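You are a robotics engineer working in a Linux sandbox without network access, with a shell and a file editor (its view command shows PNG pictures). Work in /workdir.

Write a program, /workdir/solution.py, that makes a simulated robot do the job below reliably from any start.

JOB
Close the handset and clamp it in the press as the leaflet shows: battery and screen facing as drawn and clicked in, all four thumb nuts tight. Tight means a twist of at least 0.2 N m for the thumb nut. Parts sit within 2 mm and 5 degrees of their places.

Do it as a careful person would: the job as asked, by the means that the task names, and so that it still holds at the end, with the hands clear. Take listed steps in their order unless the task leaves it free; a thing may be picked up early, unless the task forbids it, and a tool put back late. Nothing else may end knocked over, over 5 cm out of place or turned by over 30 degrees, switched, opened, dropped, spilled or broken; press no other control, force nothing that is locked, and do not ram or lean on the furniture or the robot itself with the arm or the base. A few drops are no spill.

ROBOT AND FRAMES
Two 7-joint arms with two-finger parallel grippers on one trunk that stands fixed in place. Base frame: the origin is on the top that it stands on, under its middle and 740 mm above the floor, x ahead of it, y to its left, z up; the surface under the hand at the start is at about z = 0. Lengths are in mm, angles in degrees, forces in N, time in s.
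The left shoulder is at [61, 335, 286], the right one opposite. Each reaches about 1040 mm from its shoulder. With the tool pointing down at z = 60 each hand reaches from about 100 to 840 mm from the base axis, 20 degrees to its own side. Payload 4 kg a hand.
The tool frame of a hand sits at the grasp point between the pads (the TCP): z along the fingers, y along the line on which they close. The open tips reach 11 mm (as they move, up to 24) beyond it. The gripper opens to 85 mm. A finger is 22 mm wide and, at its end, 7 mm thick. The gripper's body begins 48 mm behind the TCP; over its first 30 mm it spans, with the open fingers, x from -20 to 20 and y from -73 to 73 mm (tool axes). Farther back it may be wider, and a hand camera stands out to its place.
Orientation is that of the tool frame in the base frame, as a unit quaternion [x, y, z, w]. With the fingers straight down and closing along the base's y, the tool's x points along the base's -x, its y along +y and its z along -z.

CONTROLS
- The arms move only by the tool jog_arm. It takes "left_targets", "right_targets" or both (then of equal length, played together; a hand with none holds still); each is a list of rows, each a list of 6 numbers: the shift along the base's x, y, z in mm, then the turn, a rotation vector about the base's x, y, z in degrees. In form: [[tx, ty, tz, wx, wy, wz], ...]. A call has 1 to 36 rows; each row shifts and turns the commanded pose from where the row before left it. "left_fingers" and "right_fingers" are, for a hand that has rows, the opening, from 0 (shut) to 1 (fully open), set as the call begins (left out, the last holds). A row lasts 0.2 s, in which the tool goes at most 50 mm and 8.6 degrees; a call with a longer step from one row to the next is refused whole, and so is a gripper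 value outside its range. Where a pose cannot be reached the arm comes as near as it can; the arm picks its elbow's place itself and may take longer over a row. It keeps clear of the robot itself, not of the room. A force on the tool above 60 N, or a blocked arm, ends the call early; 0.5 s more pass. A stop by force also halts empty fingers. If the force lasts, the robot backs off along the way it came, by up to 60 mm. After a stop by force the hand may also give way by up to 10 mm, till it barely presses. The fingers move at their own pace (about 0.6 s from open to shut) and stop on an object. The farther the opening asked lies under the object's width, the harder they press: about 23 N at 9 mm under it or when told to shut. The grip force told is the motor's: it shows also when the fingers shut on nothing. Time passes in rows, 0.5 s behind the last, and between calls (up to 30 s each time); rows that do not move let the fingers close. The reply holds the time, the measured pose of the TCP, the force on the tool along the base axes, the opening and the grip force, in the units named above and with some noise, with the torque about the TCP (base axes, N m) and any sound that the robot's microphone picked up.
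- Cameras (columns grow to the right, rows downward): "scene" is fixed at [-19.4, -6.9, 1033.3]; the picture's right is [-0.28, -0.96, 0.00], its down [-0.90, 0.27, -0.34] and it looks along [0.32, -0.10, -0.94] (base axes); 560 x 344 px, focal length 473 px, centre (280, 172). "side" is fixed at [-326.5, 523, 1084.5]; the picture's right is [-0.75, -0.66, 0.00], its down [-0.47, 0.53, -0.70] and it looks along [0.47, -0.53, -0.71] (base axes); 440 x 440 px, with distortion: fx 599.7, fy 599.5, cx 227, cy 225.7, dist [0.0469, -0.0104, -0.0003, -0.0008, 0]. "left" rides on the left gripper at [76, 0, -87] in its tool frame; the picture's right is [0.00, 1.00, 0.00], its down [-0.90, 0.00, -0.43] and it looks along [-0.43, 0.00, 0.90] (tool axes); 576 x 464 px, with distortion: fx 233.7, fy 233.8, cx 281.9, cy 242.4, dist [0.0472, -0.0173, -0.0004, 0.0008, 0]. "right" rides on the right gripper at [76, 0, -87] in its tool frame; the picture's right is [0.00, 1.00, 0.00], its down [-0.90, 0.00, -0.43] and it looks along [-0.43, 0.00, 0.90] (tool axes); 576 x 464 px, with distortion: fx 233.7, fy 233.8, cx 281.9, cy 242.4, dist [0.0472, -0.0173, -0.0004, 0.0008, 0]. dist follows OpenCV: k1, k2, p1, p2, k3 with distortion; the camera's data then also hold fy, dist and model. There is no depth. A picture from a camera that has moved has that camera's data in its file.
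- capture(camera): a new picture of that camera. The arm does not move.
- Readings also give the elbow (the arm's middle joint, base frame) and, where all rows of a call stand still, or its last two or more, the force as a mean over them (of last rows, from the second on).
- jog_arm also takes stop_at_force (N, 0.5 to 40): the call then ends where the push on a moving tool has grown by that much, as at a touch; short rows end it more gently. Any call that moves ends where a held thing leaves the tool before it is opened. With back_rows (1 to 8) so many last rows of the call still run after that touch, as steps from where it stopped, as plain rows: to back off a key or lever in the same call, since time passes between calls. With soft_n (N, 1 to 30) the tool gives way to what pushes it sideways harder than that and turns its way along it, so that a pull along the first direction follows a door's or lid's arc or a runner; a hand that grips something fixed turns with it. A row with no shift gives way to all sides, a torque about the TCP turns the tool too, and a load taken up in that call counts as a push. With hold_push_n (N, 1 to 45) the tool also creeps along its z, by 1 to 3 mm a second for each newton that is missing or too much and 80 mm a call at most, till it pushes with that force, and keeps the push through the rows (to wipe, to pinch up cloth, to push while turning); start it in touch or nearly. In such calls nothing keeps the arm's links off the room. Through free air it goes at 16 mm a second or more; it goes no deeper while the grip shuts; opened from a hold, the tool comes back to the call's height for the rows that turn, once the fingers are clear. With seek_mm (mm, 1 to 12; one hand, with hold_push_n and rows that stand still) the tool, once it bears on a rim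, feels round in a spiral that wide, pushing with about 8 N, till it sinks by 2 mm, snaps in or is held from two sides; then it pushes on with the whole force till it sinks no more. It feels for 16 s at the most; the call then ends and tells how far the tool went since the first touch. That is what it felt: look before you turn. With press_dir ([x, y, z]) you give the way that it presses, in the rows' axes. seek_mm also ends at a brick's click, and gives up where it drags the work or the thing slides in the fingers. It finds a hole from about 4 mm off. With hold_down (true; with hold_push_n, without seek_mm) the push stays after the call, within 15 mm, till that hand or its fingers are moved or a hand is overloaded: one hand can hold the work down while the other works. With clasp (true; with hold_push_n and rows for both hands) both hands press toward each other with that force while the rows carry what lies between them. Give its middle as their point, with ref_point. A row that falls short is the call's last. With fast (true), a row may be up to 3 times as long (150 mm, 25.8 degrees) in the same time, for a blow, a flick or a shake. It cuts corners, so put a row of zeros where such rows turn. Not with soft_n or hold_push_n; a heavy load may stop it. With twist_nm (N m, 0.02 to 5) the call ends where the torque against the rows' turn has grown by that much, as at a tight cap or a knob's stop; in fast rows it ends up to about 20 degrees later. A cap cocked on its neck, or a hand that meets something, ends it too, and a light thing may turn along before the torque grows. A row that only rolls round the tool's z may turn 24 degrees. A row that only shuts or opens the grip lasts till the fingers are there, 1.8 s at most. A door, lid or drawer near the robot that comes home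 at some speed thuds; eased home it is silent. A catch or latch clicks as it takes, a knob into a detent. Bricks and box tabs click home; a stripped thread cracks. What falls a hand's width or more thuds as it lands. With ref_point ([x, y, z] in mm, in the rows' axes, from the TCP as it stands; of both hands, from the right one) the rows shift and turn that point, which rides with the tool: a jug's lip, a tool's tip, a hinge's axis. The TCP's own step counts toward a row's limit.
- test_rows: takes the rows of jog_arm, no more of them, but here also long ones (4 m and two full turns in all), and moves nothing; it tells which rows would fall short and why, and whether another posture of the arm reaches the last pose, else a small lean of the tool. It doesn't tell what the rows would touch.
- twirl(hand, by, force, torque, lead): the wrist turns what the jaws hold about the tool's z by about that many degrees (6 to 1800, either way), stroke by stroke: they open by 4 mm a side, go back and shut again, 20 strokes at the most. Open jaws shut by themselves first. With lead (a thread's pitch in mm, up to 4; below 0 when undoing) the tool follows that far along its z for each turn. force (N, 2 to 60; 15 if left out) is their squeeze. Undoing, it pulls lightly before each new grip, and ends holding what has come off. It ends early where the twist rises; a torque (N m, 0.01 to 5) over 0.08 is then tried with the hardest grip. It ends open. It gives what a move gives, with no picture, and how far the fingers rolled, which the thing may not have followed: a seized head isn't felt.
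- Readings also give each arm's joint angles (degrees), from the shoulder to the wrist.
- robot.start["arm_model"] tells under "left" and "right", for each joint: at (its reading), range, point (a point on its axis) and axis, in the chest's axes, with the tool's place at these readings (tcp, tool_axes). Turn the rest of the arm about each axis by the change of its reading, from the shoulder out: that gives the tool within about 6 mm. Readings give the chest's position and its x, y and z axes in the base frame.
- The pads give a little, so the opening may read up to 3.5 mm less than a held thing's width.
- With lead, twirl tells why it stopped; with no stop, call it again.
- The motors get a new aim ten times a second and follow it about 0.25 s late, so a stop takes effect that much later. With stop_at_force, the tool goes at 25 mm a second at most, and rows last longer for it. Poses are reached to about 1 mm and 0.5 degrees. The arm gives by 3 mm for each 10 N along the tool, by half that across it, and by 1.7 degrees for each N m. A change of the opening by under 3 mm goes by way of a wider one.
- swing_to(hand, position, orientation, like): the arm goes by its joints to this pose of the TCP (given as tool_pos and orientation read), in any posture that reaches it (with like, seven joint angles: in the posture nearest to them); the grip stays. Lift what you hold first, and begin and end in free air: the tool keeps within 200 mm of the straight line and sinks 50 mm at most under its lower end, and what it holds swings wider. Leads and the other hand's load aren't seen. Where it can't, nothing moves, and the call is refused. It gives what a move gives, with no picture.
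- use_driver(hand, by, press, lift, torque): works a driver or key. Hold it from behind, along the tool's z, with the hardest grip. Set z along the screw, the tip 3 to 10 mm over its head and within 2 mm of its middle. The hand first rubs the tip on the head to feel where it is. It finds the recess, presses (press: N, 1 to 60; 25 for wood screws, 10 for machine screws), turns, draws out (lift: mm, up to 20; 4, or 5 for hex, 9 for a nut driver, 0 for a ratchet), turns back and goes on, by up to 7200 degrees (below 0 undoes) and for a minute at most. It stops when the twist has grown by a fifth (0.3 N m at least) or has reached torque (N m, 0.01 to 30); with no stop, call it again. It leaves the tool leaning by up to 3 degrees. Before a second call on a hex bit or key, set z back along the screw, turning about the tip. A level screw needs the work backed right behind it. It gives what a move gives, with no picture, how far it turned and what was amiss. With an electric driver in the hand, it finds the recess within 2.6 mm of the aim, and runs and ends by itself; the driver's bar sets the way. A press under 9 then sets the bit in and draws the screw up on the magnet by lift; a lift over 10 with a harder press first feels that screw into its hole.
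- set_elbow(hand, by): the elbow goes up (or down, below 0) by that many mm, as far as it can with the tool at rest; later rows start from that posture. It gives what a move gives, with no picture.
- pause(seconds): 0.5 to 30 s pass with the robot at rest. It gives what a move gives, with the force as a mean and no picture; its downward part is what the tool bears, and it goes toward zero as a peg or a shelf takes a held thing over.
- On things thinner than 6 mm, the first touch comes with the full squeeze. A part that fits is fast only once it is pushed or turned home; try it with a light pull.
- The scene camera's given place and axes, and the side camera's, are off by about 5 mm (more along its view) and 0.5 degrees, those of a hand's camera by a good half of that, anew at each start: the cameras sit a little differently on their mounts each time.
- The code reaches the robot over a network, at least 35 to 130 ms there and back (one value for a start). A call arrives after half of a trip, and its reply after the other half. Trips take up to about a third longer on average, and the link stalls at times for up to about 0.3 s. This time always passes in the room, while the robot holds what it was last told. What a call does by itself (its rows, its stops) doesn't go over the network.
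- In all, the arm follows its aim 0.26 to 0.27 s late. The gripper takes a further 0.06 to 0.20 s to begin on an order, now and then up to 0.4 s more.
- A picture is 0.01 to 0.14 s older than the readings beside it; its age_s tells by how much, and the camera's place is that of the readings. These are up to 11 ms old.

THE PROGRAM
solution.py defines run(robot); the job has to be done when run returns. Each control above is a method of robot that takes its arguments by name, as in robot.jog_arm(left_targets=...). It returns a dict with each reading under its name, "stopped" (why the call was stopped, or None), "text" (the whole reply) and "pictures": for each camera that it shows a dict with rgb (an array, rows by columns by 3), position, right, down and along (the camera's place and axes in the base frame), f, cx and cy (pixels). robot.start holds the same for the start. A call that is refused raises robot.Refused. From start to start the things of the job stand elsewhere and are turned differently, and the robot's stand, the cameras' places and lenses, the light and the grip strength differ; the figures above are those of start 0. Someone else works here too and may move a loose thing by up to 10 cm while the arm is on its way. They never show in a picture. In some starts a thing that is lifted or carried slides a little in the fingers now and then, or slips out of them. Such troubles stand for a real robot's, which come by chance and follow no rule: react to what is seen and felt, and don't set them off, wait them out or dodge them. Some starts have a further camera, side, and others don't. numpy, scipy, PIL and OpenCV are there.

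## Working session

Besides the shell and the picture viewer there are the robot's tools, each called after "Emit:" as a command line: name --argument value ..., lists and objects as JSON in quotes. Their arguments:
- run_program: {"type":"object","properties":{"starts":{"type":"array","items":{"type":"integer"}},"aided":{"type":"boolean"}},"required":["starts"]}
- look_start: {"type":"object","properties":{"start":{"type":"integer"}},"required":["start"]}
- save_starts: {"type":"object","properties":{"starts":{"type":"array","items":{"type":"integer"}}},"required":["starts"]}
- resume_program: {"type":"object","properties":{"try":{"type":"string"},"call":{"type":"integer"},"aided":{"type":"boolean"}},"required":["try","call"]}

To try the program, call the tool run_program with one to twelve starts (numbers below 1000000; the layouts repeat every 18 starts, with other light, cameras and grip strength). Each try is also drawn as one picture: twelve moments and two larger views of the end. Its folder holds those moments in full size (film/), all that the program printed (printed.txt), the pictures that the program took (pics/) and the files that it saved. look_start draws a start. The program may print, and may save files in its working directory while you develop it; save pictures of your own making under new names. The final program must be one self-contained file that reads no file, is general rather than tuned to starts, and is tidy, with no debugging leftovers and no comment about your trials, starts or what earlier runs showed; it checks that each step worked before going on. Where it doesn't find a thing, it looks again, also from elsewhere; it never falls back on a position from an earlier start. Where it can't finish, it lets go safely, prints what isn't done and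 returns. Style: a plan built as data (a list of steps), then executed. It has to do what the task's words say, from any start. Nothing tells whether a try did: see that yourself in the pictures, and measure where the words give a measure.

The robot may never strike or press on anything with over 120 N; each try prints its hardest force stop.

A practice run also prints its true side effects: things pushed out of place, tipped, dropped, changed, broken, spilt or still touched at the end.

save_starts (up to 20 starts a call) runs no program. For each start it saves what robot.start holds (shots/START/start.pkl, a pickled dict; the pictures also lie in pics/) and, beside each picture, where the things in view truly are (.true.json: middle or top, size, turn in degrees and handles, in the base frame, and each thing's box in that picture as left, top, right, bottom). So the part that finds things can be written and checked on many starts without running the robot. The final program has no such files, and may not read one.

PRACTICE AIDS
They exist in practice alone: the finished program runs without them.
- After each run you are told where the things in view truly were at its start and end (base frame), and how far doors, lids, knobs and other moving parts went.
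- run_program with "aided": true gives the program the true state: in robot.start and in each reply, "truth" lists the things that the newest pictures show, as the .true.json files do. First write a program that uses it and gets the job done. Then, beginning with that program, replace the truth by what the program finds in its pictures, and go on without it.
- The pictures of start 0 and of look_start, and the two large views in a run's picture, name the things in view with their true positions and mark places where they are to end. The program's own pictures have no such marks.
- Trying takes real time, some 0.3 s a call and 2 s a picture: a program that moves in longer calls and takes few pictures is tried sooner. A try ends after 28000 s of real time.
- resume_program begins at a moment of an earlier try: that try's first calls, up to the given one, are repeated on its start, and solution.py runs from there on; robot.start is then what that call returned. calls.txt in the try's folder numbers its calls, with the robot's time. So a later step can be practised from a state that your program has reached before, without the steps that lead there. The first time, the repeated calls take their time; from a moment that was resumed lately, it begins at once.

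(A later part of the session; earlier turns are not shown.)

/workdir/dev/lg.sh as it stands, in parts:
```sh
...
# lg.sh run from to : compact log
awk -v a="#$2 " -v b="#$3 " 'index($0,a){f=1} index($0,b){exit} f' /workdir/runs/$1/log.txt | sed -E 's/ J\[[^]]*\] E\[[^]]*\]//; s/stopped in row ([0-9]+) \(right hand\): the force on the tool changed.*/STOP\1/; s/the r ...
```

Emit:
run_program --starts '[18,19,20,21,22,23,24,25,26,27]' --aided true

```text
start 18: the program ran to its end; ended at 1158 s after 682 calls; force stops 0; side effects: none; picture: runs/040_start18/film.png
truly, at the start (base frame, mm): press base middle [345.0, -105.0, 25.0], turned -90.0 degrees; blue silicone pad middle [278.0, 20.0, 16.0], turned -87.0 degrees; red silicone pad middle [420.0, 118.0, 17.0], turned -87.0 degrees; open handset middle [425.0, 28.0, 17.0], turned -87.0 degrees; press plate middle [403.0, -300.0, 22.0], turned -99.0 degrees; stop sleeve middle [262.0, -195.0, 15.0], turned -117.0 degrees; stop sleeve middle [194.0, -283.0, 7.0], turned 82.0 degrees; stop sleeve middle [286.0, -304.0, 15.0], turned 47.0 degrees; stop sleeve middle [447.0, -417.0, 10.0], turned -161.0 degrees; long battery middle [342.0, 188.0, 16.0], turned -87.0 degrees; new screen middle [273.0, 110.0, 16.0], turned -87.0 degrees; thumb nut middle [225.0, -401.0, 13.0], turned 144.0 degrees; thumb nut middle [106.0, -137.0, 8.0], turned -44.0 degrees; thumb nut middle [169.0, -84.0, 8.0], turned 9.0 degrees; thumb nut middle [147.0, -311.0, 8.0], turned 63.0 degrees; parts board middle [353.0, -295.0, 3.0], turned -90.0 degrees
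truly, at the end (base frame, mm): press base middle [345.0, -105.0, 25.0], turned -90.0 degrees; blue silicone pad middle [345.0, -105.0, 18.0], turned -90.0 degrees; red silicone pad middle [345.0, -105.0, 32.0], turned -90.0 degrees; open handset middle [345.0, -105.0, 23.0], turned -90.0 degrees; press plate middle [403.0, -300.0, 22.0], turned -99.0 degrees; stop sleeve middle [298.0, -178.0, 14.0], turned -151.0 degrees; stop sleeve middle [293.0, -57.0, 26.0], turned -22.0 degrees; stop sleeve middle [294.0, -153.0, 26.0], turned -26.0 degrees; stop sleeve middle [397.0, -58.0, 26.0], turned 137.0 degrees; long battery middle [341.0, -113.0, 24.0], turned -90.0 degrees; new screen middle [345.0, -105.0, 28.0], turned -90.0 degrees; thumb nut middle [225.0, -401.0, 13.0], turned 144.0 degrees; thumb nut middle [106.0, -137.0, 8.0], turned -44.0 degrees; thumb nut middle [169.0, -84.0, 8.0], turned 9.0 degrees; thumb nut middle [147.0, -311.0, 8.0], turned 63.0 degrees; grey cloth tray middle [350.0, -640.0, 15.0], turned -90.0 degrees

start 19: the program ran to its end; ended at 994 s after 580 calls; force stops 0; side effects: none; picture: runs/040_start19/film.png
truly, at the start (base frame, mm): press base middle [295.0, -155.0, 25.0], turned -90.0 degrees; blue silicone pad middle [140.0, -22.0, 16.0], turned -89.0 degrees; red silicone pad middle [285.0, 70.0, 17.0], turned -89.0 degrees; open handset middle [287.0, -20.0, 17.0], turned -89.0 degrees; press plate middle [357.0, -336.0, 22.0], turned -109.0 degrees; stop sleeve middle [129.0, -162.0, 10.0], turned 15.0 degrees; stop sleeve middle [221.0, -403.0, 15.0], turned 93.0 degrees; stop sleeve middle [3.0, -433.0, 10.0], turned -37.0 degrees; stop sleeve middle [80.0, -445.0, 10.0], turned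 -30.0 degrees; long battery middle [210.0, 144.0, 16.0], turned -89.0 degrees; new screen middle [138.0, 68.0, 16.0], turned -89.0 degrees; thumb nut middle [196.0, -306.0, 13.0], turned 46.0 degrees; thumb nut middle [119.0, -200.0, 8.0], turned 176.0 degrees; thumb nut middle [417.0, -179.0, 8.0], turned -142.0 degrees; thumb nut middle [364.0, -465.0, 8.0], turned 108.0 degrees; leaflet middle [564.0, -155.0, 133.0], turned -90.0 degrees
truly, at the end (base frame, mm): press base middle [295.0, -155.0, 25.0], turned -90.0 degrees; blue silicone pad middle [295.0, -155.0, 18.0], turned -90.0 degrees; red silicone pad middle [296.0, -155.0, 33.0], turned -90.0 degrees; open handset middle [295.0, -155.0, 23.0], turned -90.0 degrees; press plate middle [357.0, -336.0, 22.0], turned -109.0 degrees; stop sleeve middle [135.0, -233.0, 7.0], turned 147.0 degrees; stop sleeve middle [348.0, -107.0, 26.0], turned 176.0 degrees; stop sleeve middle [243.0, -106.0, 26.0], turned 83.0 degrees; stop sleeve middle [243.0, -203.0, 26.0], turned -19.0 degrees; long battery middle [291.0, -163.0, 24.0], turned -90.0 degrees; new screen middle [295.0, -155.0, 28.0], turned -90.0 degrees; thumb nut middle [196.0, -306.0, 13.0], turned 46.0 degrees; thumb nut middle [119.0, -200.0, 8.0], turned 176.0 degrees; thumb nut middle [417.0, -179.0, 8.0], turned -142.0 degrees; thumb nut middle [364.0, -465.0, 8.0], turned 108.0 degrees; grey cloth tray middle [300.0, -690.0, 15.0], turned -90.0 degrees

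start 20: the program ran to its end; ended at 2228 s after 794 calls; force stops 0; side effects: none; picture: runs/040_start20/film.png
truly, at the start (base frame, mm): press base middle [345.0, -105.0, 25.0], turned -90.0 degrees; blue silicone pad middle [280.0, 15.0, 16.0], turned -90.0 degrees; red silicone pad middle [427.0, 105.0, 17.0], turned -90.0 degrees; open handset middle [427.0, 15.0, 17.0], turned -90.0 degrees; press plate middle [423.0, -290.0, 22.0], turned -90.0 degrees; stop sleeve middle [465.0, -101.0, 10.0], turned -85.0 degrees; stop sleeve middle [345.0, -384.0, 15.0], turned -24.0 degrees; stop sleeve middle [188.0, -134.0, 10.0], turned 162.0 degrees; stop sleeve middle [231.0, -89.0, 10.0], turned 86.0 degrees; long battery middle [353.0, 180.0, 16.0], turned -90.0 degrees; new screen middle [280.0, 105.0, 16.0], turned -90.0 degrees; thumb nut middle [152.0, -236.0, 8.0], turned 83.0 degrees; thumb nut middle [117.0, -103.0, 8.0], turned -161.0 degrees; thumb nut middle [184.0, -82.0, 8.0], turned 17.0 degrees; thumb nut middle [240.0, -293.0, 13.0], turned -108.0 degrees; leaflet middle [614.0, -105.0, 133.0], turned -90.0 degrees
truly, at the end (base frame, mm): press base middle [345.0, -105.0, 25.0], turned -90.0 degrees; blue silicone pad middle [346.0, -106.0, 18.0], turned -90.0 degrees; red silicone pad middle [346.0, -106.0, 32.0], turned -90.0 degrees; open handset middle [346.0, -105.0, 23.0], turned -90.0 degrees; press plate middle [345.0, -105.0, 52.0], turned 90.0 degrees; stop sleeve middle [397.0, -58.0, 26.0], turned -24.0 degrees; stop sleeve middle [397.0, -154.0, 26.0], turned 124.0 degrees; stop sleeve middle [293.0, -57.0, 26.0], turned -150.0 degrees; stop sleeve middle [293.0, -154.0, 26.0], turned 129.0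 degrees; long battery middle [342.0, -114.0, 24.0], turned -90.0 degrees; new screen middle [346.0, -105.0, 28.0], turned -90.0 degrees; thumb nut middle [152.0, -236.0, 8.0], turned 83.0 degrees; thumb nut middle [293.0, -154.0, 51.0], turned -177.0 degrees; thumb nut middle [397.0, -57.0, 51.0], turned 7.0 degrees; thumb nut middle [240.0, -293.0, 13.0], turned -109.0 degrees; grey cloth tray middle [350.0, -640.0, 15.0], turned -90.0 degrees

start 21: the program ran to its end; ended at 945 s after 570 calls; force stops 0; side effects: none; picture: runs/040_start21/film.png
truly, at the start (base frame, mm): press base middle [345.0, -105.0, 25.0], turned -90.0 degrees; blue silicone pad middle [280.0, 15.0, 16.0], turned -90.0 degrees; red silicone pad middle [427.0, 105.0, 17.0], turned -90.0 degrees; open handset middle [427.0, 15.0, 17.0], turned -90.0 degrees; press plate middle [423.0, -290.0, 22.0], turned -90.0 degrees; stop sleeve middle [309.0, -389.0, 15.0], turned -144.0 degrees; stop sleeve middle [194.0, -69.0, 10.0], turned 126.0 degrees; stop sleeve middle [108.0, -162.0, 10.0], turned 37.0 degrees; stop sleeve middle [155.0, -233.0, 10.0], turned 50.0 degrees; long battery middle [353.0, 180.0, 16.0], turned -90.0 degrees; new screen middle [280.0, 105.0, 16.0], turned -90.0 degrees; thumb nut middle [136.0, -87.0, 8.0], turned 127.0 degrees; thumb nut middle [481.0, -135.0, 8.0], turned -51.0 degrees; thumb nut middle [265.0, -414.0, 10.0], turned 17.0 degrees; thumb nut middle [90.0, -207.0, 8.0], turned 116.0 degrees; leaflet middle [614.0, -105.0, 133.0], turned -90.0 degrees
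truly, at the end (base frame, mm): press base middle [345.0, -105.0, 25.0], turned -90.0 degrees; blue silicone pad middle [345.0, -105.0, 18.0], turned -90.0 degrees; red silicone pad middle [345.0, -104.0, 32.0], turned -90.0 degrees; open handset middle [345.0, -104.0, 23.0], turned -90.0 degrees; press plate middle [344.0, -103.0, 67.0], turned -178.0 degrees; stop sleeve middle [397.0, -57.0, 26.0], turned -32.0 degrees; stop sleeve middle [293.0, -152.0, 26.0], turned 156.0 degrees; stop sleeve middle [293.0, -56.0, 26.0], turned 67.0 degrees; stop sleeve middle [397.0, -153.0, 26.0], turned -36.0 degrees; long battery middle [341.0, -113.0, 24.0], turned -90.0 degrees; new screen middle [345.0, -104.0, 28.0], turned -90.0 degrees; thumb nut middle [308.0, -389.0, 13.0], turned -82.0 degrees; thumb nut middle [481.0, -135.0, 8.0], turned -51.0 degrees; thumb nut middle [265.0, -414.0, 10.0], turned 18.0 degrees; thumb nut middle [90.0, -207.0, 8.0], turned 116.0 degrees; grey cloth tray middle [350.0, -640.0, 15.0], turned -90.0 degrees

start 22: the program ran to its end; ended at 1289 s after 771 calls; force stops 0; side effects: none; picture: runs/040_start22/film.png
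truly, at the start (base frame, mm): press base middle [345.0, -105.0, 25.0], turned -90.0 degrees; blue silicone pad middle [239.0, 31.0, 16.0], turned -89.0 degrees; red silicone pad middle [384.0, 123.0, 17.0], turned -89.0 degrees; open handset middle [386.0, 33.0, 17.0], turned -89.0 degrees; press plate middle [423.0, -290.0, 22.0], turned -90.0 degrees; stop sleeve middle [187.0, -47.0, 10.0], turned -109.0 degrees; stop sleeve middle [218.0, -87.0, 10.0], turned -148.0 degrees; stop sleeve middle [184.0, -322.0, 10.0], turned 92.0 degrees; stop sleeve middle [114.0, -391.0, 10.0], turned -77.0 degrees; long battery middle [309.0, 197.0, 16.0], turned -89.0 degrees; new screen middle [237.0, 121.0, 16.0], turned -89.0 degrees; thumb nut middle [304.0, -343.0, 13.0], turned -162.0 degrees; thumb nut middle [101.0, -176.0, 8.0], turned -21.0 degrees; thumb nut middle [296.0, -284.0, 13.0], turned -8.0 degrees; thumb nut middle [110.0, -115.0, 8.0], turned -92.0 degrees; parts board middle [353.0, -295.0, 3.0], turned -90.0 degrees
truly, at the end (base frame, mm): press base middle [345.0, -105.0, 25.0], turned -90.0 degrees; blue silicone pad middle [345.0, -105.0, 18.0], turned -90.0 degrees; red silicone pad middle [345.0, -105.0, 32.0], turned -90.0 degrees; open handset middle [345.0, -105.0, 23.0], turned -90.0 degrees; press plate middle [423.0, -290.0, 22.0], turned -90.0 degrees; stop sleeve middle [380.0, -176.0, 7.0], turned 92.0 degrees; stop sleeve middle [398.0, -57.0, 26.0], turned -122.0 degrees; stop sleeve middle [293.0, -153.0, 26.0], turned 32.0 degrees; stop sleeve middle [293.0, -56.0, 26.0], turned 42.0 degrees; long battery middle [341.0, -113.0, 24.0], turned -90.0 degrees; new screen middle [345.0, -105.0, 28.0], turned -90.0 degrees; thumb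 nut middle [304.0, -343.0, 13.0], turned -162.0 degrees; thumb nut middle [101.0, -176.0, 8.0], turned -21.0 degrees; thumb nut middle [296.0, -284.0, 13.0], turned -8.0 degrees; thumb nut middle [110.0, -115.0, 8.0], turned -92.0 degrees; grey cloth tray middle [350.0, -640.0, 15.0], turned -90.0 degrees

start 23: the program ran to its end; ended at 882 s after 535 calls; force stops 0; side effects: sp nut3 is still touched; picture: runs/040_start23/film.png
truly, at the start (base frame, mm): press base middle [295.0, -55.0, 25.0], turned -90.0 degrees; blue silicone pad middle [226.0, 69.0, 16.0], turned -88.0 degrees; red silicone pad middle [371.0, 163.0, 17.0], turned -88.0 degrees; open handset middle [373.0, 73.0, 17.0], turned -88.0 degrees; press plate middle [373.0, -240.0, 22.0], turned -90.0 degrees; stop sleeve middle [98.0, -16.0, 10.0], turned -14.0 degrees; stop sleeve middle [408.0, -85.0, 10.0], turned -61.0 degrees; stop sleeve middle [161.0, -13.0, 10.0], turned -117.0 degrees; stop sleeve middle [195.0, -273.0, 15.0], turned 61.0 degrees; long battery middle [295.0, 236.0, 16.0], turned -88.0 degrees; new screen middle [224.0, 159.0, 16.0], turned -88.0 degrees; thumb nut middle [21.0, -216.0, 8.0], turned -57.0 degrees; thumb nut middle [109.0, -118.0, 8.0], turned 86.0 degrees; thumb nut middle [109.0, -239.0, 8.0], turned -14.0 degrees; thumb nut middle [252.0, -253.0, 13.0], turned 84.0 degrees; leaflet middle [564.0, -55.0, 133.0], turned -90.0 degrees
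truly, at the end (base frame, mm): press base middle [295.0, -55.0, 25.0], turned -90.0 degrees; blue silicone pad middle [295.0, -55.0, 18.0], turned -90.0 degrees; red silicone pad middle [295.0, -55.0, 32.0], turned -90.0 degrees; open handset middle [295.0, -55.0, 23.0], turned -90.0 degrees; press plate middle [293.0, -57.0, 67.0], turned -89.0 degrees; stop sleeve middle [243.0, -7.0, 26.0], turned 141.0 degrees; stop sleeve middle [347.0, -6.0, 26.0], turned -3.0 degrees; stop sleeve middle [244.0, -103.0, 26.0], turned 167.0 degrees; stop sleeve middle [347.0, -103.0, 26.0], turned 130.0 degrees; long battery middle [291.0, -63.0, 24.0], turned -90.0 degrees; new screen middle [295.0, -55.0, 28.0], turned -90.0 degrees; thumb nut middle [21.0, -216.0, 8.0], turned -57.0 degrees; thumb nut middle [94.0, -15.0, 8.0], turned 37.0 degrees; thumb nut middle [109.0, -239.0, 8.0], turned -14.0 degrees; thumb nut middle [300.0, -549.0, 250.0], turned 38.0 degrees; grey cloth tray middle [300.0, -590.0, 15.0], turned -90.0 degrees

start 24: the program ran to its end; ended at 1112 s after 680 calls; force stops 0; side effects: none; picture: runs/040_start24/film.png
truly, at the start (base frame, mm): press base middle [295.0, -105.0, 25.0], turned -90.0 degrees; blue silicone pad middle [230.0, 15.0, 16.0], turned -90.0 degrees; red silicone pad middle [377.0, 105.0, 17.0], turned -90.0 degrees; open handset middle [377.0, 15.0, 17.0], turned -90.0 degrees; press plate middle [373.0, -290.0, 22.0], turned -90.0 degrees; stop sleeve middle [50.0, -52.0, 10.0], turned 142.0 degrees; stop sleeve middle [412.0, -373.0, 15.0], turned -28.0 degrees; stop sleeve middle [159.0, -103.0, 10.0], turned 167.0 degrees; stop sleeve middle [327.0, -387.0, 15.0], turned -56.0 degrees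; long battery middle [303.0, 180.0, 16.0], turned -90.0 degrees; new screen middle [230.0, 105.0, 16.0], turned -90.0 degrees; thumb nut middle [109.0, -201.0, 8.0], turned -159.0 degrees; thumb nut middle [83.0, -132.0, 8.0], turned -138.0 degrees; thumb nut middle [193.0, -237.0, 13.0], turned -34.0 degrees; thumb nut middle [118.0, -48.0, 8.0], turned 135.0 degrees; leaflet middle [567.0, -108.0, 133.0], turned -90.0 degrees
truly, at the end (base frame, mm): press base middle [295.0, -105.0, 25.0], turned -90.0 degrees; blue silicone pad middle [295.0, -105.0, 18.0], turned -90.0 degrees; red silicone pad middle [295.0, -105.0, 32.0], turned -90.0 degrees; open handset middle [295.0, -105.0, 23.0], turned -90.0 degrees; press plate middle [373.0, -290.0, 22.0], turned -90.0 degrees; stop sleeve middle [243.0, -58.0, 26.0], turned -143.0 degrees; stop sleeve middle [243.0, -152.0, 26.0], turned 155.0 degrees; stop sleeve middle [279.0, -29.0, 11.0], turned 132.0 degrees; stop sleeve middle [347.0, -57.0, 26.0], turned 50.0 degrees; long battery middle [291.0, -113.0, 24.0], turned -90.0 degrees; new screen middle [295.0, -105.0, 28.0], turned -90.0 degrees; thumb nut middle [109.0, -201.0, 8.0], turned -159.0 degrees; thumb nut middle [83.0, -132.0, 8.0], turned -138.0 degrees; thumb nut middle [193.0, -237.0, 13.0], turned -34.0 degrees; thumb nut middle [118.0, -48.0, 8.0], turned 135.0 degrees; grey cloth tray middle [300.0, -640.0, 15.0], turned -90.0 degrees

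start 25: the program ran to its end; ended at 688 s after 457 calls; force stops 0; side effects: none; picture: runs/040_start25/film.png
truly, at the start (base frame, mm): press base middle [345.0, -405.0, 25.0], turned -90.0 degrees; blue silicone pad middle [266.0, -274.0, 16.0], turned -89.0 degrees; red silicone pad middle [412.0, -183.0, 17.0], turned -89.0 degrees; open handset middle [413.0, -273.0, 17.0], turned -89.0 degrees; press plate middle [423.0, -590.0, 22.0], turned -90.0 degrees; stop sleeve middle [465.0, -383.0, 10.0], turned 91.0 degrees; stop sleeve middle [149.0, -615.0, 10.0], turned 27.0 degrees; stop sleeve middle [179.0, -344.0, 10.0], turned -5.0 degrees; stop sleeve middle [392.0, -683.0, 15.0], turned 116.0 degrees; long battery middle [337.0, -109.0, 16.0], turned -89.0 degrees; new screen middle [265.0, -184.0, 16.0], turned -89.0 degrees; thumb nut middle [86.0, -688.0, 8.0], turned -174.0 degrees; thumb nut middle [222.0, -673.0, 13.0], turned 114.0 degrees; thumb nut middle [293.0, -560.0, 13.0], turned 94.0 degrees; thumb nut middle [177.0, -459.0, 8.0], turned 25.0 degrees; leaflet middle [574.0, 170.0, 133.0], turned -90.0 degrees
truly, at the end (base frame, mm): press base middle [345.0, -405.0, 25.0], turned -90.0 degrees; blue silicone pad middle [346.0, -405.0, 18.0], turned -90.0 degrees; red silicone pad middle [345.0, -405.0, 32.0], turned -90.0 degrees; open handset middle [346.0, -405.0, 23.0], turned -90.0 degrees; press plate middle [423.0, -590.0, 22.0], turned -90.0 degrees; stop sleeve middle [293.0, -452.0, 26.0], turned -26.0 degrees; stop sleeve middle [293.0, -357.0, 26.0], turned -6.0 degrees; stop sleeve middle [322.0, -454.0, 23.0], turned 123.0 degrees; stop sleeve middle [397.0, -357.0, 26.0], turned 69.0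 degrees; long battery middle [342.0, -414.0, 24.0], turned -90.0 degrees; new screen middle [346.0, -405.0, 28.0], turned -90.0 degrees; thumb nut middle [86.0, -688.0, 8.0], turned -174.0 degrees; thumb nut middle [222.0, -673.0, 13.0], turned 114.0 degrees; thumb nut middle [293.0, -560.0, 13.0], turned 94.0 degrees; thumb nut middle [177.0, -459.0, 8.0], turned 25.0 degrees; parts board middle [353.0, -595.0, 3.0], turned -90.0 degrees

start 26: the program ran to its end; ended at 1110 s after 676 calls; force stops 0; side effects: none; picture: runs/040_start26/film.png
truly, at the start (base frame, mm): press base middle [345.0, -55.0, 25.0], turned -90.0 degrees; blue silicone pad middle [253.0, 91.0, 16.0], turned -93.0 degrees; red silicone pad middle [405.0, 173.0, 17.0], turned -93.0 degrees; open handset middle [400.0, 83.0, 17.0], turned -93.0 degrees; press plate middle [370.0, -206.0, 22.0], turned 77.0 degrees; stop sleeve middle [98.0, -241.0, 10.0], turned -19.0 degrees; stop sleeve middle [367.0, -329.0, 15.0], turned -114.0 degrees; stop sleeve middle [145.0, -186.0, 10.0], turned -32.0 degrees; stop sleeve middle [108.0, -198.0, 10.0], turned -123.0 degrees; long battery middle [336.0, 252.0, 16.0], turned -93.0 degrees; new screen middle [259.0, 181.0, 16.0], turned -93.0 degrees; thumb nut middle [485.0, -133.0, 13.0], turned 114.0 degrees; thumb nut middle [260.0, -244.0, 13.0], turned -174.0 degrees; thumb nut middle [480.0, -9.0, 8.0], turned 100.0 degrees; thumb nut middle [171.0, -93.0, 8.0], turned 27.0 degrees; parts board middle [353.0, -245.0, 3.0], turned -90.0 degrees
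truly, at the end (base frame, mm): press base middle [345.0, -55.0, 25.0], turned -90.0 degrees; blue silicone pad middle [345.0, -55.0, 18.0], turned -90.0 degrees; red silicone pad middle [345.0, -55.0, 32.0], turned -90.0 degrees; open handset middle [345.0, -55.0, 23.0], turned -90.0 degrees; press plate middle [340.0, -137.0, 53.0], turned 78.0 degrees; stop sleeve middle [293.0, -7.0, 26.0], turned -7.0 degrees; stop sleeve middle [397.0, -7.0, 26.0], turned -23.0 degrees; stop sleeve middle [397.0, -103.0, 26.0], turned -52.0 degrees; stop sleeve middle [294.0, -103.0, 26.0], turned 117.0 degrees; long battery middle [341.0, -63.0, 24.0], turned -90.0 degrees; new screen middle [345.0, -55.0, 28.0], turned -90.0 degrees; thumb nut middle [485.0, -133.0, 13.0], turned 114.0 degrees; thumb nut middle [260.0, -244.0, 13.0], turned -174.0 degrees; thumb nut middle [480.0, -9.0, 8.0], turned 100.0 degrees; thumb nut middle [171.0, -93.0, 8.0], turned 27.0 degrees; grey cloth tray middle [350.0, -590.0, 15.0], turned -90.0 degrees

start 27: the program ran to its end; ended at 904 s after 568 calls; force stops 0; side effects: none; picture: runs/040_start27/film.png
truly, at the start (base frame, mm): press base middle [295.0, -55.0, 25.0], turned -90.0 degrees; blue silicone pad middle [206.0, 69.0, 16.0], turned -89.0 degrees; red silicone pad middle [351.0, 162.0, 17.0], turned -89.0 degrees; open handset middle [353.0, 72.0, 17.0], turned -89.0 degrees; press plate middle [373.0, -240.0, 22.0], turned -90.0 degrees; stop sleeve middle [437.0, -15.0, 10.0], turned -161.0 degrees; stop sleeve middle [432.0, -138.0, 15.0], turned 107.0 degrees; stop sleeve middle [269.0, -227.0, 15.0], turned 69.0 degrees; stop sleeve middle [21.0, -255.0, 10.0], turned -77.0 degrees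; long battery middle [275.0, 235.0, 16.0], turned -89.0 degrees; new screen middle [204.0, 159.0, 16.0], turned -89.0 degrees; thumb nut middle [419.0, -73.0, 8.0], turned -12.0 degrees; thumb nut middle [176.0, -91.0, 8.0], turned -89.0 degrees; thumb nut middle [94.0, -149.0, 8.0], turned 176.0 degrees; thumb nut middle [128.0, -52.0, 8.0], turned 150.0 degrees; leaflet middle [564.0, -55.0, 133.0], turned -90.0 degrees
truly, at the end (base frame, mm): press base middle [295.0, -55.0, 25.0], turned -90.0 degrees; blue silicone pad middle [295.0, -55.0, 18.0], turned -90.0 degrees; red silicone pad middle [295.0, -54.0, 32.0], turned -90.0 degrees; open handset middle [295.0, -55.0, 23.0], turned -90.0 degrees; press plate middle [320.0, -128.0, 52.0], turned -101.0 degrees; stop sleeve middle [243.0, -103.0, 26.0], turned -180.0 degrees; stop sleeve middle [347.0, -7.0, 26.0], turned 158.0 degrees; stop sleeve middle [243.0, -6.0, 26.0], turned 128.0 degrees; stop sleeve middle [348.0, -103.0, 26.0], turned 138.0 degrees; long battery middle [291.0, -63.0, 24.0], turned -90.0 degrees; new screen middle [295.0, -55.0, 28.0], turned -90.0 degrees; thumb nut middle [419.0, -73.0, 8.0], turned -12.0 degrees; thumb nut middle [176.0, -91.0, 8.0], turned -89.0 degrees; thumb nut middle [94.0, -149.0, 8.0], turned 176.0 degrees; thumb nut middle [128.0, -52.0, 8.0], turned 150.0 degrees; grey cloth tray middle [300.0, -590.0, 15.0], turned -90.0 degrees
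```

```bash
cd /workdir/runs; for s in 18 19 20 21 22 23 24 25 26 27; do echo "## $s"; grep "DROPPED\|LANDED\|PRINT\|Traceback" 040_start$s/log.txt | cut -c1-130; done
```

```text
## 18
DROPPED sleeve at [-50.8 -52.3  88.9]
PRINT put sleeve 2 on its stud: test drop
LANDED stop sleeve [ -56.7 -127.1   11. ] tilt 90 yaw 167.0
LANDED stop sleeve [-150.7 -178.1    7. ] tilt 90 yaw 82.0
PRINT put sleeve 2 on its stud: the sleeve is not where it was seen
LANDED stop sleeve [ -56.7 -127.1   11. ] tilt 90 yaw 167.0
LANDED stop sleeve [-150.7 -178.1    7. ] tilt 90 yaw 82.0
LANDED stop sleeve [ -56.7 -127.1   11. ] tilt 90 yaw 167.0
LANDED stop sleeve [-150.7 -178.1    7. ] tilt 90 yaw 82.0
LANDED stop sleeve [-50.7 -48.1  26. ] tilt 0 yaw -26.0
DROPPED sleeve at [ -15.1 -149.1   84.9]
PRINT put sleeve 4 on its stud: test drop
LANDED stop sleeve [-46.7 -73.1  14. ] tilt 146 yaw -151.0
LANDED stop sleeve [-51.7  47.9  26. ] tilt 180 yaw -22.0
LANDED stop sleeve [-50.7 -48.1  26. ] tilt 0 yaw -26.0
PRINT put sleeve 4 on its stud: the sleeve is not where it was seen
LANDED stop sleeve [-46.7 -73.1  14. ] tilt 146 yaw -151.0
LANDED stop sleeve [-51.7  47.9  26. ] tilt 180 yaw -22.0
LANDED stop sleeve [-50.7 -48.1  26. ] tilt 0 yaw -26.0
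PRINT put sleeve 4 on its stud: the sleeve is not where it was seen
LANDED stop sleeve [-46.7 -73.1  14. ] tilt 146 yaw -151.0
LANDED stop sleeve [-51.7  47.9  26. ] tilt 180 yaw -22.0
LANDED stop sleeve [-50.7 -48.1  26. ] tilt 0 yaw -26.0
PRINT put sleeve 4 on its stud: the sleeve is not where it was seen
LANDED stop sleeve [-46.7 -73.1  14. ] tilt 146 yaw -151.0
LANDED stop sleeve [-51.7  47.9  26. ] tilt 180 yaw -22.0
LANDED stop sleeve [-50.7 -48.1  26. ] tilt 0 yaw -26.0
PRINT Not done: put sleeve 4 on its stud; lay the clear plate on; screw on nut 1; screw on nut 2; screw on nut 3; screw on nut 4
## 19
DROPPED sleeve at [-132.7   -4.6   82.5]
PRINT put sleeve 2 on its stud: test drop
LANDED stop sleeve [-141.3  -10.8    7. ] tilt 90 yaw 126.0
LANDED stop sleeve [-141.3  -10.8    7. ] tilt 90 yaw 126.0
LANDED stop sleeve [-52.3 -47.8  26. ] tilt 0 yaw -19.0
DROPPED sleeve at [   2.4 -150.1   89.1]
PRINT put sleeve 4 on its stud: test drop
LANDED stop sleeve [-160.3  -77.8    7. ] tilt 90 yaw 147.0
PRINT put sleeve 4 on its stud: no sleeve is to be seen within reach
LANDED stop sleeve [-160.3  -77.8    7. ] tilt 90 yaw 147.0
PRINT put sleeve 4 on its stud: the sleeve is not where it was seen
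LANDED stop sleeve [-160.3  -77.8    7. ] tilt 90 yaw 147.0
PRINT put sleeve 4 on its stud: no sleeve is to be seen within reach
LANDED stop sleeve [-160.3  -77.8    7. ] tilt 90 yaw 147.0
PRINT Not done: put sleeve 4 on its stud; lay the clear plate on; screw on nut 1; screw on nut 2; screw on nut 3; screw on nut 4
## 20
DROPPED sleeve at [ -17.9 -205.8   90.6]
PRINT put sleeve 2 on its stud: test drop
LANDED stop sleeve [ -60.3 -203.9   15. ] tilt 180 yaw -158.0
LANDED stop sleeve [ -60.3 -203.9   15. ] tilt 180 yaw -158.0
DROPPED sleeve at [ 25.4 -92.1  88. ]
PRINT put sleeve 4 on its stud: test drop
LANDED stop sleeve [ 30.7 -71.9  14. ] tilt 162 yaw 136.0
LANDED stop sleeve [ 51.7 -47.9  26. ] tilt 180 yaw 124.0
DROPPED clear plate at [  42.4 -100.7  114.1]
PRINT lay the clear plate on: test drop
LANDED press plate [ 37.7 -87.9  49. ] tilt 29 yaw -85.0
PRINT lay the clear plate on: the clear plate is not where it was seen
LANDED press plate [ 37.7 -87.9  49. ] tilt 29 yaw -85.0
DROPPED thumb nut at [-28.2  39.1 103.2]
PRINT screw on nut 1: test drop
LANDED thumb nut [22.7 47.1 51. ] tilt 0 yaw 6.0
DROPPED thumb nut at [-183.6  -11.1   86.8]
PRINT screw on nut 2: test drop
LANDED thumb nut [-183.3  163.1    8. ] tilt 180 yaw 3.0
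PRINT screw on nut 2: the nut did not come tight on the plate
LANDED thumb nut [-52.3 -48.9  51. ] tilt 180 yaw -103.0
PRINT screw on nut 2: the nut did not come tight on the plate
LANDED thumb nut [-52.3 -47.9  51. ] tilt 180 yaw 57.0
PRINT screw on nut 2: the nut did not come tight on the plate
LANDED thumb nut [-52.3 -48.9  51. ] tilt 180 yaw -177.0
PRINT Not done: screw on nut 2; screw on nut 3; screw on nut 4
## 21
DROPPED sleeve at [-64.2 -37.4 101.9]
PRINT put sleeve 2 on its stud: test drop
LANDED stop sleeve [-52.8 -48.2  26. ] tilt 0 yaw 152.0
LANDED stop sleeve [-52.8 -47.2  26. ] tilt 0 yaw 156.0
PRINT put sleeve 4 on its stud: the part slipped out of the fingers
LANDED stop sleeve [-52.8 -47.2  26. ] tilt 0 yaw 156.0
LANDED stop sleeve [-180.8 -125.2   10. ] tilt 0 yaw 79.0
LANDED stop sleeve [-52.8 -47.2  26. ] tilt 0 yaw 156.0
DROPPED clear plate at [ 12.3 -31.2 128.9]
PRINT lay the clear plate on: test drop
LANDED press plate [ 11.2 -15.2  61. ] tilt 12 yaw -91.0
DROPPED thumb nut at [-78.3  33.3  97.6]
PRINT screw on nut 1: test drop
LANDED thumb nut [-175.8   73.8    8. ] tilt 180 yaw 28.0
LANDED thumb nut [ -80.8 -309.2   10. ] tilt 37 yaw 17.0
PRINT screw on nut 1: the nut did not take the thread
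PRINT screw on nut 1: the nut did not take the thread
PRINT screw on nut 1: the nut did not take the thread
PRINT Not done: screw on nut 1; screw on nut 2; screw on nut 3; screw on nut 4
## 22
DROPPED sleeve at [-100.1   -0.8   92.1]
PRINT put sleeve 2 on its stud: test drop
LANDED stop sleeve [-85.  -90.8  11. ] tilt 90 yaw 149.0
PRINT put sleeve 2 on its stud: the sleeve is not where it was seen
LANDED stop sleeve [-85.  -90.8  11. ] tilt 90 yaw 149.0
LANDED stop sleeve [-85.  -90.8  11. ] tilt 90 yaw 149.0
LANDED stop sleeve [-52.  -47.8  26. ] tilt 0 yaw 32.0
PRINT put sleeve 3 on its stud: the sleeve is not where it was seen
DROPPED sleeve at [  9.4 -35.7  90.8]
PRINT put sleeve 4 on its stud: test drop
LANDED stop sleeve [ 35.  -70.8   7. ] tilt 90 yaw 92.0
PRINT put sleeve 4 on its stud: the sleeve is not where it was seen
LANDED stop sleeve [ 35.  -70.8   7. ] tilt 90 yaw 92.0
PRINT put sleeve 4 on its stud: no sleeve is to be seen within reach
LANDED stop sleeve [ 35.  -70.8   7. ] tilt 90 yaw 92.0
PRINT put sleeve 4 on its stud: the sleeve is not where it was seen
LANDED stop sleeve [ 35.  -70.8   7. ] tilt 90 yaw 92.0
PRINT Not done: put sleeve 4 on its stud; lay the clear plate on; screw on nut 1; screw on nut 2; screw on nut 3; screw on nut 4
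## 23
PRINT put sleeve 2 on its stud: the fingers do not hold the sleeve
LANDED stop sleeve [-197.3   39.3   10. ] tilt 0 yaw -14.0
LANDED stop sleeve [-219.3   -4.7   10. ] tilt 0 yaw -117.0
LANDED stop sleeve [-197.3   39.3   10. ] tilt 0 yaw -14.0
DROPPED sleeve at [ -31.7 -148.1   91.5]
PRINT put sleeve 4 on its stud: test drop
LANDED stop sleeve [-51.3 -47.7  26. ] tilt 0 yaw 167.0
LANDED stop sleeve [ -47.3 -178.7   15. ] tilt 180 yaw -48.0
DROPPED clear plate at [  0.1   0.  134.5]
PRINT lay the clear plate on: test drop
LANDED press plate [-2.3 -1.7 67. ] tilt 0 yaw -89.0
DROPPED thumb nut at [-117.4  -30.6   94.8]
PRINT screw on nut 1: test drop
LANDED thumb nut [-201.3   40.3    8. ] tilt 180 yaw 37.0
PRINT screw on nut 1: the nut did not take the thread
PRINT screw on nut 1: the nut did not take the thread
PRINT screw on nut 1: the nut did not take the thread
PRINT Not done: screw on nut 1; screw on nut 2; screw on nut 3; screw on nut 4
## 24
PRINT lay the open handset on the pad: the open handset is not seen in its place
DROPPED sleeve at [-93.1 -23.2  91.7]
PRINT put sleeve 2 on its stud: test drop
LANDED stop sleeve [-164.1  -54.5    7. ] tilt 90 yaw 98.0
LANDED stop sleeve [-52.1 -47.5  26. ] tilt 0 yaw 155.0
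LANDED stop sleeve [-164.1  -54.5    7. ] tilt 90 yaw 98.0
DROPPED sleeve at [-16.5  27.9 150. ]
PRINT put sleeve 4 on its stud: test drop
LANDED stop sleeve [-52.1  46.5  26. ] tilt 0 yaw -143.0
LANDED stop sleeve [-52.1 -47.5  26. ] tilt 0 yaw 155.0
LANDED stop sleeve [-16.1  75.5  11. ] tilt 73 yaw 135.0
LANDED stop sleeve [51.9 47.5 26. ] tilt 0 yaw 50.0
PRINT put sleeve 4 on its stud: the fingers met something on their way down
LANDED stop sleeve [-52.1  46.5  26. ] tilt 0 yaw -143.0
LANDED stop sleeve [-52.1 -47.5  26. ] tilt 0 yaw 155.0
LANDED stop sleeve [-16.1  75.5  11. ] tilt 73 yaw 135.0
LANDED stop sleeve [51.9 47.5 26. ] tilt 0 yaw 50.0
PRINT put sleeve 4 on its stud: the fingers met something on their way down
LANDED stop sleeve [-52.1  46.5  26. ] tilt 0 yaw -143.0
LANDED stop sleeve [-52.1 -47.5  26. ] tilt 0 yaw 155.0
LANDED stop sleeve [-16.1  75.5  11. ] tilt 70 yaw 132.0
LANDED stop sleeve [51.9 47.5 26. ] tilt 0 yaw 50.0
PRINT put sleeve 4 on its stud: the fingers met something on their way down
LANDED stop sleeve [-52.1  46.5  26. ] tilt 0 yaw -143.0
LANDED stop sleeve [-52.1 -47.5  26. ] tilt 0 yaw 155.0
LANDED stop sleeve [-16.1  75.5  11. ] tilt 69 yaw 132.0
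LANDED stop sleeve [51.9 47.5 26. ] tilt 0 yaw 50.0
PRINT Not done: put sleeve 4 on its stud; lay the clear plate on; screw on nut 1; screw on nut 2; screw on nut 3; screw on nut 4
## 25
DROPPED sleeve at [55.6 -5.3 88.7]
PRINT put sleeve 2 on its stud: test drop
LANDED stop sleeve [48.1 -9.3 45. ] tilt 1 yaw 62.0
LANDED stop sleeve [52.1 47.7 26. ] tilt 0 yaw 69.0
LANDED stop sleeve [-51.9 -47.3  26. ] tilt 0 yaw -26.0
LANDED stop sleeve [52.1 47.7 26. ] tilt 0 yaw 69.0
DROPPED sleeve at [-18.6 -16.7  93.2]
PRINT put sleeve 4 on its stud: test drop
LANDED stop sleeve [-51.9 -47.3  26. ] tilt 0 yaw -26.0
LANDED stop sleeve [-22.9 -49.3  23. ] tilt 90 yaw 123.0
LANDED stop sleeve [52.1 47.7 26. ] tilt 0 yaw 69.0
PRINT put sleeve 4 on its stud: no sleeve is to be seen within reach
LANDED stop sleeve [-51.9 -47.3  26. ] tilt 0 yaw -26.0
LANDED stop sleeve [-22.9 -49.3  23. ] tilt 90 yaw 123.0
LANDED stop sleeve [52.1 47.7 26. ] tilt 0 yaw 69.0
PRINT put sleeve 4 on its stud: no sleeve is to be seen within reach
LANDED stop sleeve [-51.9 -47.3  26. ] tilt 0 yaw -26.0
LANDED stop sleeve [-22.9 -49.3  23. ] tilt 90 yaw 123.0
LANDED stop sleeve [52.1 47.7 26. ] tilt 0 yaw 69.0
PRINT put sleeve 4 on its stud: the sleeve is not where it was seen
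LANDED stop sleeve [-51.9 -47.3  26. ] tilt 0 yaw -26.0
LANDED stop sleeve [-22.9 -49.3  23. ] tilt 90 yaw 123.0
LANDED stop sleeve [52.1 47.7 26. ] tilt 0 yaw 69.0
PRINT Not done: put sleeve 4 on its stud; lay the clear plate on; screw on nut 1; screw on nut 2; screw on nut 3; screw on nut 4
## 26
DROPPED sleeve at [-155.3 -105.4   86. ]
PRINT put sleeve 2 on its stud: test drop
LANDED stop sleeve [-156.6  -91.1    7. ] tilt 90 yaw -23.0
LANDED stop sleeve [-156.6  -91.1    7. ] tilt 90 yaw -23.0
LANDED stop sleeve [-50.6 -48.1  26. ] tilt 0 yaw 117.0
PRINT put sleeve 4 on its stud: the fingers met something on their way down
PRINT put sleeve 4 on its stud: the fingers met something on their way down
DROPPED clear plate at [ 16.7 -98.4 111.3]
PRINT lay the clear plate on: test drop
LANDED press plate [  2.4 -73.1  54. ] tilt 37 yaw 90.0
PRINT lay the clear plate on: the fingers met something on their way down
LANDED press plate [ -4.6 -82.1  53. ] tilt 27 yaw 78.0
PRINT lay the clear plate on: the clear plate is not where it was seen
LANDED press plate [ -4.6 -82.1  53. ] tilt 27 yaw 78.0
PRINT lay the clear plate on: no clear plate is to be seen within reach
LANDED press plate [ -4.6 -82.1  53. ] tilt 27 yaw 78.0
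PRINT Not done: lay the clear plate on; screw on nut 1; screw on nut 2; screw on nut 3; screw on nut 4
## 27
DROPPED sleeve at [45.2 -4.1 92.4]
PRINT put sleeve 2 on its stud: test drop
LANDED stop sleeve [37.1 -7.8 45. ] tilt 1 yaw 136.0
LANDED stop sleeve [52.1 48.2 26. ] tilt 0 yaw 158.0
LANDED stop sleeve [-51.9 -47.8  26. ] tilt 0 yaw -180.0
LANDED stop sleeve [52.1 48.2 26. ] tilt 0 yaw 158.0
DROPPED sleeve at [-141.6 -131.5   85.6]
PRINT put sleeve 4 on its stud: test drop
LANDED stop sleeve [-51.9 -47.8  26. ] tilt 0 yaw -180.0
LANDED stop sleeve [-129.9 -133.8   15. ] tilt 0 yaw -106.0
LANDED stop sleeve [-51.9 -47.8  26. ] tilt 0 yaw -180.0
DROPPED clear plate at [ 22.2 -53.9 124.2]
PRINT lay the clear plate on: test drop
LANDED press plate [ 25.1 -72.8  52. ] tilt 34 yaw -101.0
PRINT lay the clear plate on: the clear plate is not where it was seen
LANDED press plate [ 25.1 -72.8  52. ] tilt 34 yaw -101.0
PRINT lay the clear plate on: the clear plate is not where it was seen
LANDED press plate [ 25.1 -72.8  52. ] tilt 34 yaw -101.0
PRINT lay the clear plate on: the clear plate is not where it was seen
LANDED press plate [ 25.1 -72.8  52. ] tilt 34 yaw -101.0
PRINT Not done: lay the clear plate on; screw on nut 1; screw on nut 2; screw on nut 3; screw on nut 4
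```

```bash
cd /workdir/runs; ls | sed 's/_start.*//' | uniq -c | tail -22 | tr '\n' ' '; echo; for f in $(grep -l "left the tool" 0[23]*_start*/log.txt 04*_start*/log.txt); do echo "## $f"; grep -B3 "left the tool" $f | sed -E 's/ J\[[^]]*\] E\[[^]]*\]//; s/ Tz-?[0-9.]+//; s/jog_a targ=/j/' | grep -v "^@" | cut -c1-190 | tail -3; done 2>/dev/null | head -90
```

```text
      1 019       1 020       4 021      12 022      12 023       1 024       1 025       1 026       1 027       1 028       1 029       1 030       1 031       1 032       1 033       1 034       1 035       1 036       1 037      12 038      12 039      10 040 
## 021_start1/log.txt
  #98 j1 t180/195 [141.9, -25.3, 38.2] h0.9 tilt2.7 gap71.1 F[0 1 1] 
  #99 j1 t181/196 [141.9, -24.1, 37.0] h1.0 tilt2.7 gap71.1 F[0 0 0] 
  #100 j1 fing=50 t184/198 [142.2, -22.8, 40.4] h1.0 tilt2.4 gap50.5 F[0 0 0] stopped in row 1 (right hand): the held thing left the tool; the commanded pose is now the measured one
## 022_start17/log.txt
  #108 capture v023 gauge battery
  #109 j2 t171/345 [343.4, -112.5, 59.3] h-0.1 tilt0.1 gap32.8 F[ 0 -1 -1] 
  #110 j1 t172/346 [343.6, -112.6, 59.7] h-0.1 tilt0.1 gap24.2 F[0 0 0] stopped in row 1 (right hand): the held thing left the tool; the commanded pose is now the measured one
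## 023_start16/log.txt
  #179 j1 fing=50 t268/439 [263.5, -221.9, 37.2] h0.7 tilt2.7 gap58.7 F[0 1 0] 
  #180 j2 t269/440 [265.2, -221.6, 84.6] h0.3 tilt3.3 gap58.7 F[-1 -1  0] 
  #181 j6 t270/442 [311.1, -322.0, 94.6] h-2.6 tilt4.2 gap48.1 F[0 1 0] stopped in row 5 (right hand): the held thing left the tool; the commanded pose is now the measured one
## 023_start17/log.txt
  #106 j1 fing=24 t168/320 [337.9, 198.5, 38.2] h-4.1 tilt0.4 gap32.9 F[-1 -1  0] 
  #107 j2 t169/321 [338.1, 199.6, 86.1] h-4.1 tilt0.2 gap32.9 F[ 0  1 -1] 
  #108 j9 t170/323 [339.8, 60.4, 90.4] h1.0 tilt0.4 gap21.9 F[0 1 0] stopped in row 6 (right hand): the held thing left the tool; the commanded pose is now the measured one
## 026_start17/log.txt
  #31 pause seco=0.5 t206/71 [336.5, 197.5, 86.1] h-3.7 tilt0.4 gap32.8 F[1 0 0] 
  #32 capture v006 gauge battery
  #33 j10 t209/76 [339.8, 184.6, 86.7] h-4.1 tilt0.2 gap21.9 F[-1  0  0] stopped in row 10 (right hand): the held thing left the tool; the commanded pose is now the measured one
## 027_start17/log.txt
  #17 j10 t184/34 [337.6, 199.3, 88.0] h-4.2 tilt0.4 gap32.7 F[0 0 0] 
  #18 j10 t187/38 [339.3, 194.0, 86.1] h-4.2 tilt0.4 gap32.7 F[0 0 0] 
  #19 j10 t189/41 [337.9, 77.8, 87.0] h-4.4 tilt0.5 gap28.4 F[2 0 0] stopped in row 5 (right hand): the held thing left the tool; the commanded pose is now the measured one
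## 038_start16/log.txt
  #84 j1 fing=53 t134/337 [384.1, -264.5, 30.5] h-0.7 tilt0.6 gap58.8 F[1 0 0] 
  #85 j2 t135/337 [384.4, -264.4, 78.6] h-0.7 tilt0.5 gap58.8 F[1 0 0] 
  #86 j4 t137/339 [344.4, -406.1, 91.5] h-0.2 tilt0.1 gap52.9 F[1 0 0] stopped in row 4 (right hand): the held thing left the tool; the commanded pose is now the measured one
## 038_start41/log.txt
  #112 j1 fing=26 t174/353 [295.6, 235.3, 33.9] h1.7 tilt0.2 gap32.8 F[0 0 1] 
  #113 j2 t175/354 [294.9, 234.6, 83.6] h1.8 tilt0.3 gap32.8 F[0 0 0] 
  #114 j8 t177/357 [292.4, 50.1, 89.6] h3.0 tilt0.3 gap26.7 F[0 0 0] stopped in row 7 (right hand): the held thing left the tool; the commanded pose is now the measured one
## 038_start42/log.txt
  #263 j1 fing=8 t376/638 [333.6, -285.4, 43.6] h15.1 tilt0.2 gap14.0 F[1 0 0] 
  #264 j2 t376/639 [334.7, -287.0, 90.9] h14.9 tilt0.3 gap14.0 F[1 0 1] 
  #265 j11 t379/641 [339.0, -158.4, 100.8] h59.7 tilt0.4 gap7.3 F[0 0 0] stopped in row 8 (right hand): the held thing left the tool; the commanded pose is now the measured one
## 038_start46/log.txt
  #372 j1 fing=20 t1026/1365 [118.6, 38.8, 27.7] h165.3 tilt0.2 gap23.9 F[0 1 0] 
  #373 j2 t1027/1366 [118.8, 38.0, 76.4] h165.3 tilt0.1 gap23.9 F[0 0 0] 
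  #374 j17 t1029/1368 [205.0, -5.9, 90.2] h122.8 tilt0.2 gap22.4 F[0 0 0] stopped in row 7 (right hand): the held thing left the tool; the commanded pose is now the measured one
## 038_start53/log.txt
  #284 j1 t391/592 [412.3, -373.9, 49.8] h-5.0 tilt0.1 gap40.1 F[-1  0 -1] 
  #285 j1 fing=22 t392/593 [412.3, -374.3, 49.7] h-5.5 tilt0.1 gap27.9 F[ 1 -1  1] 
  #286 j2 t394/594 [412.1, -374.2, 96.5] h-5.5 tilt0.2 gap22.8 F[0 0 0] stopped in row 2 (right hand): the held thing left the tool; the commanded pose is now the measured one
## 040_start21/log.txt
  #288 j1 fing=8 t411/587 [160.9, -228.4, 28.8] h45.1 tilt19.9 gap14.2 F[ 0  0 -1] 
  #289 j2 t412/589 [161.1, -227.9, 77.8] h45.3 tilt19.8 gap14.2 F[1 0 0] 
  #290 j11 t415/593 [234.7, -207.5, 85.3] h9.2 tilt13.9 gap8.6 F[ 0 -1  1] stopped in row 7 (right hand): the held thing left the tool; the commanded pose is now the measured one
```

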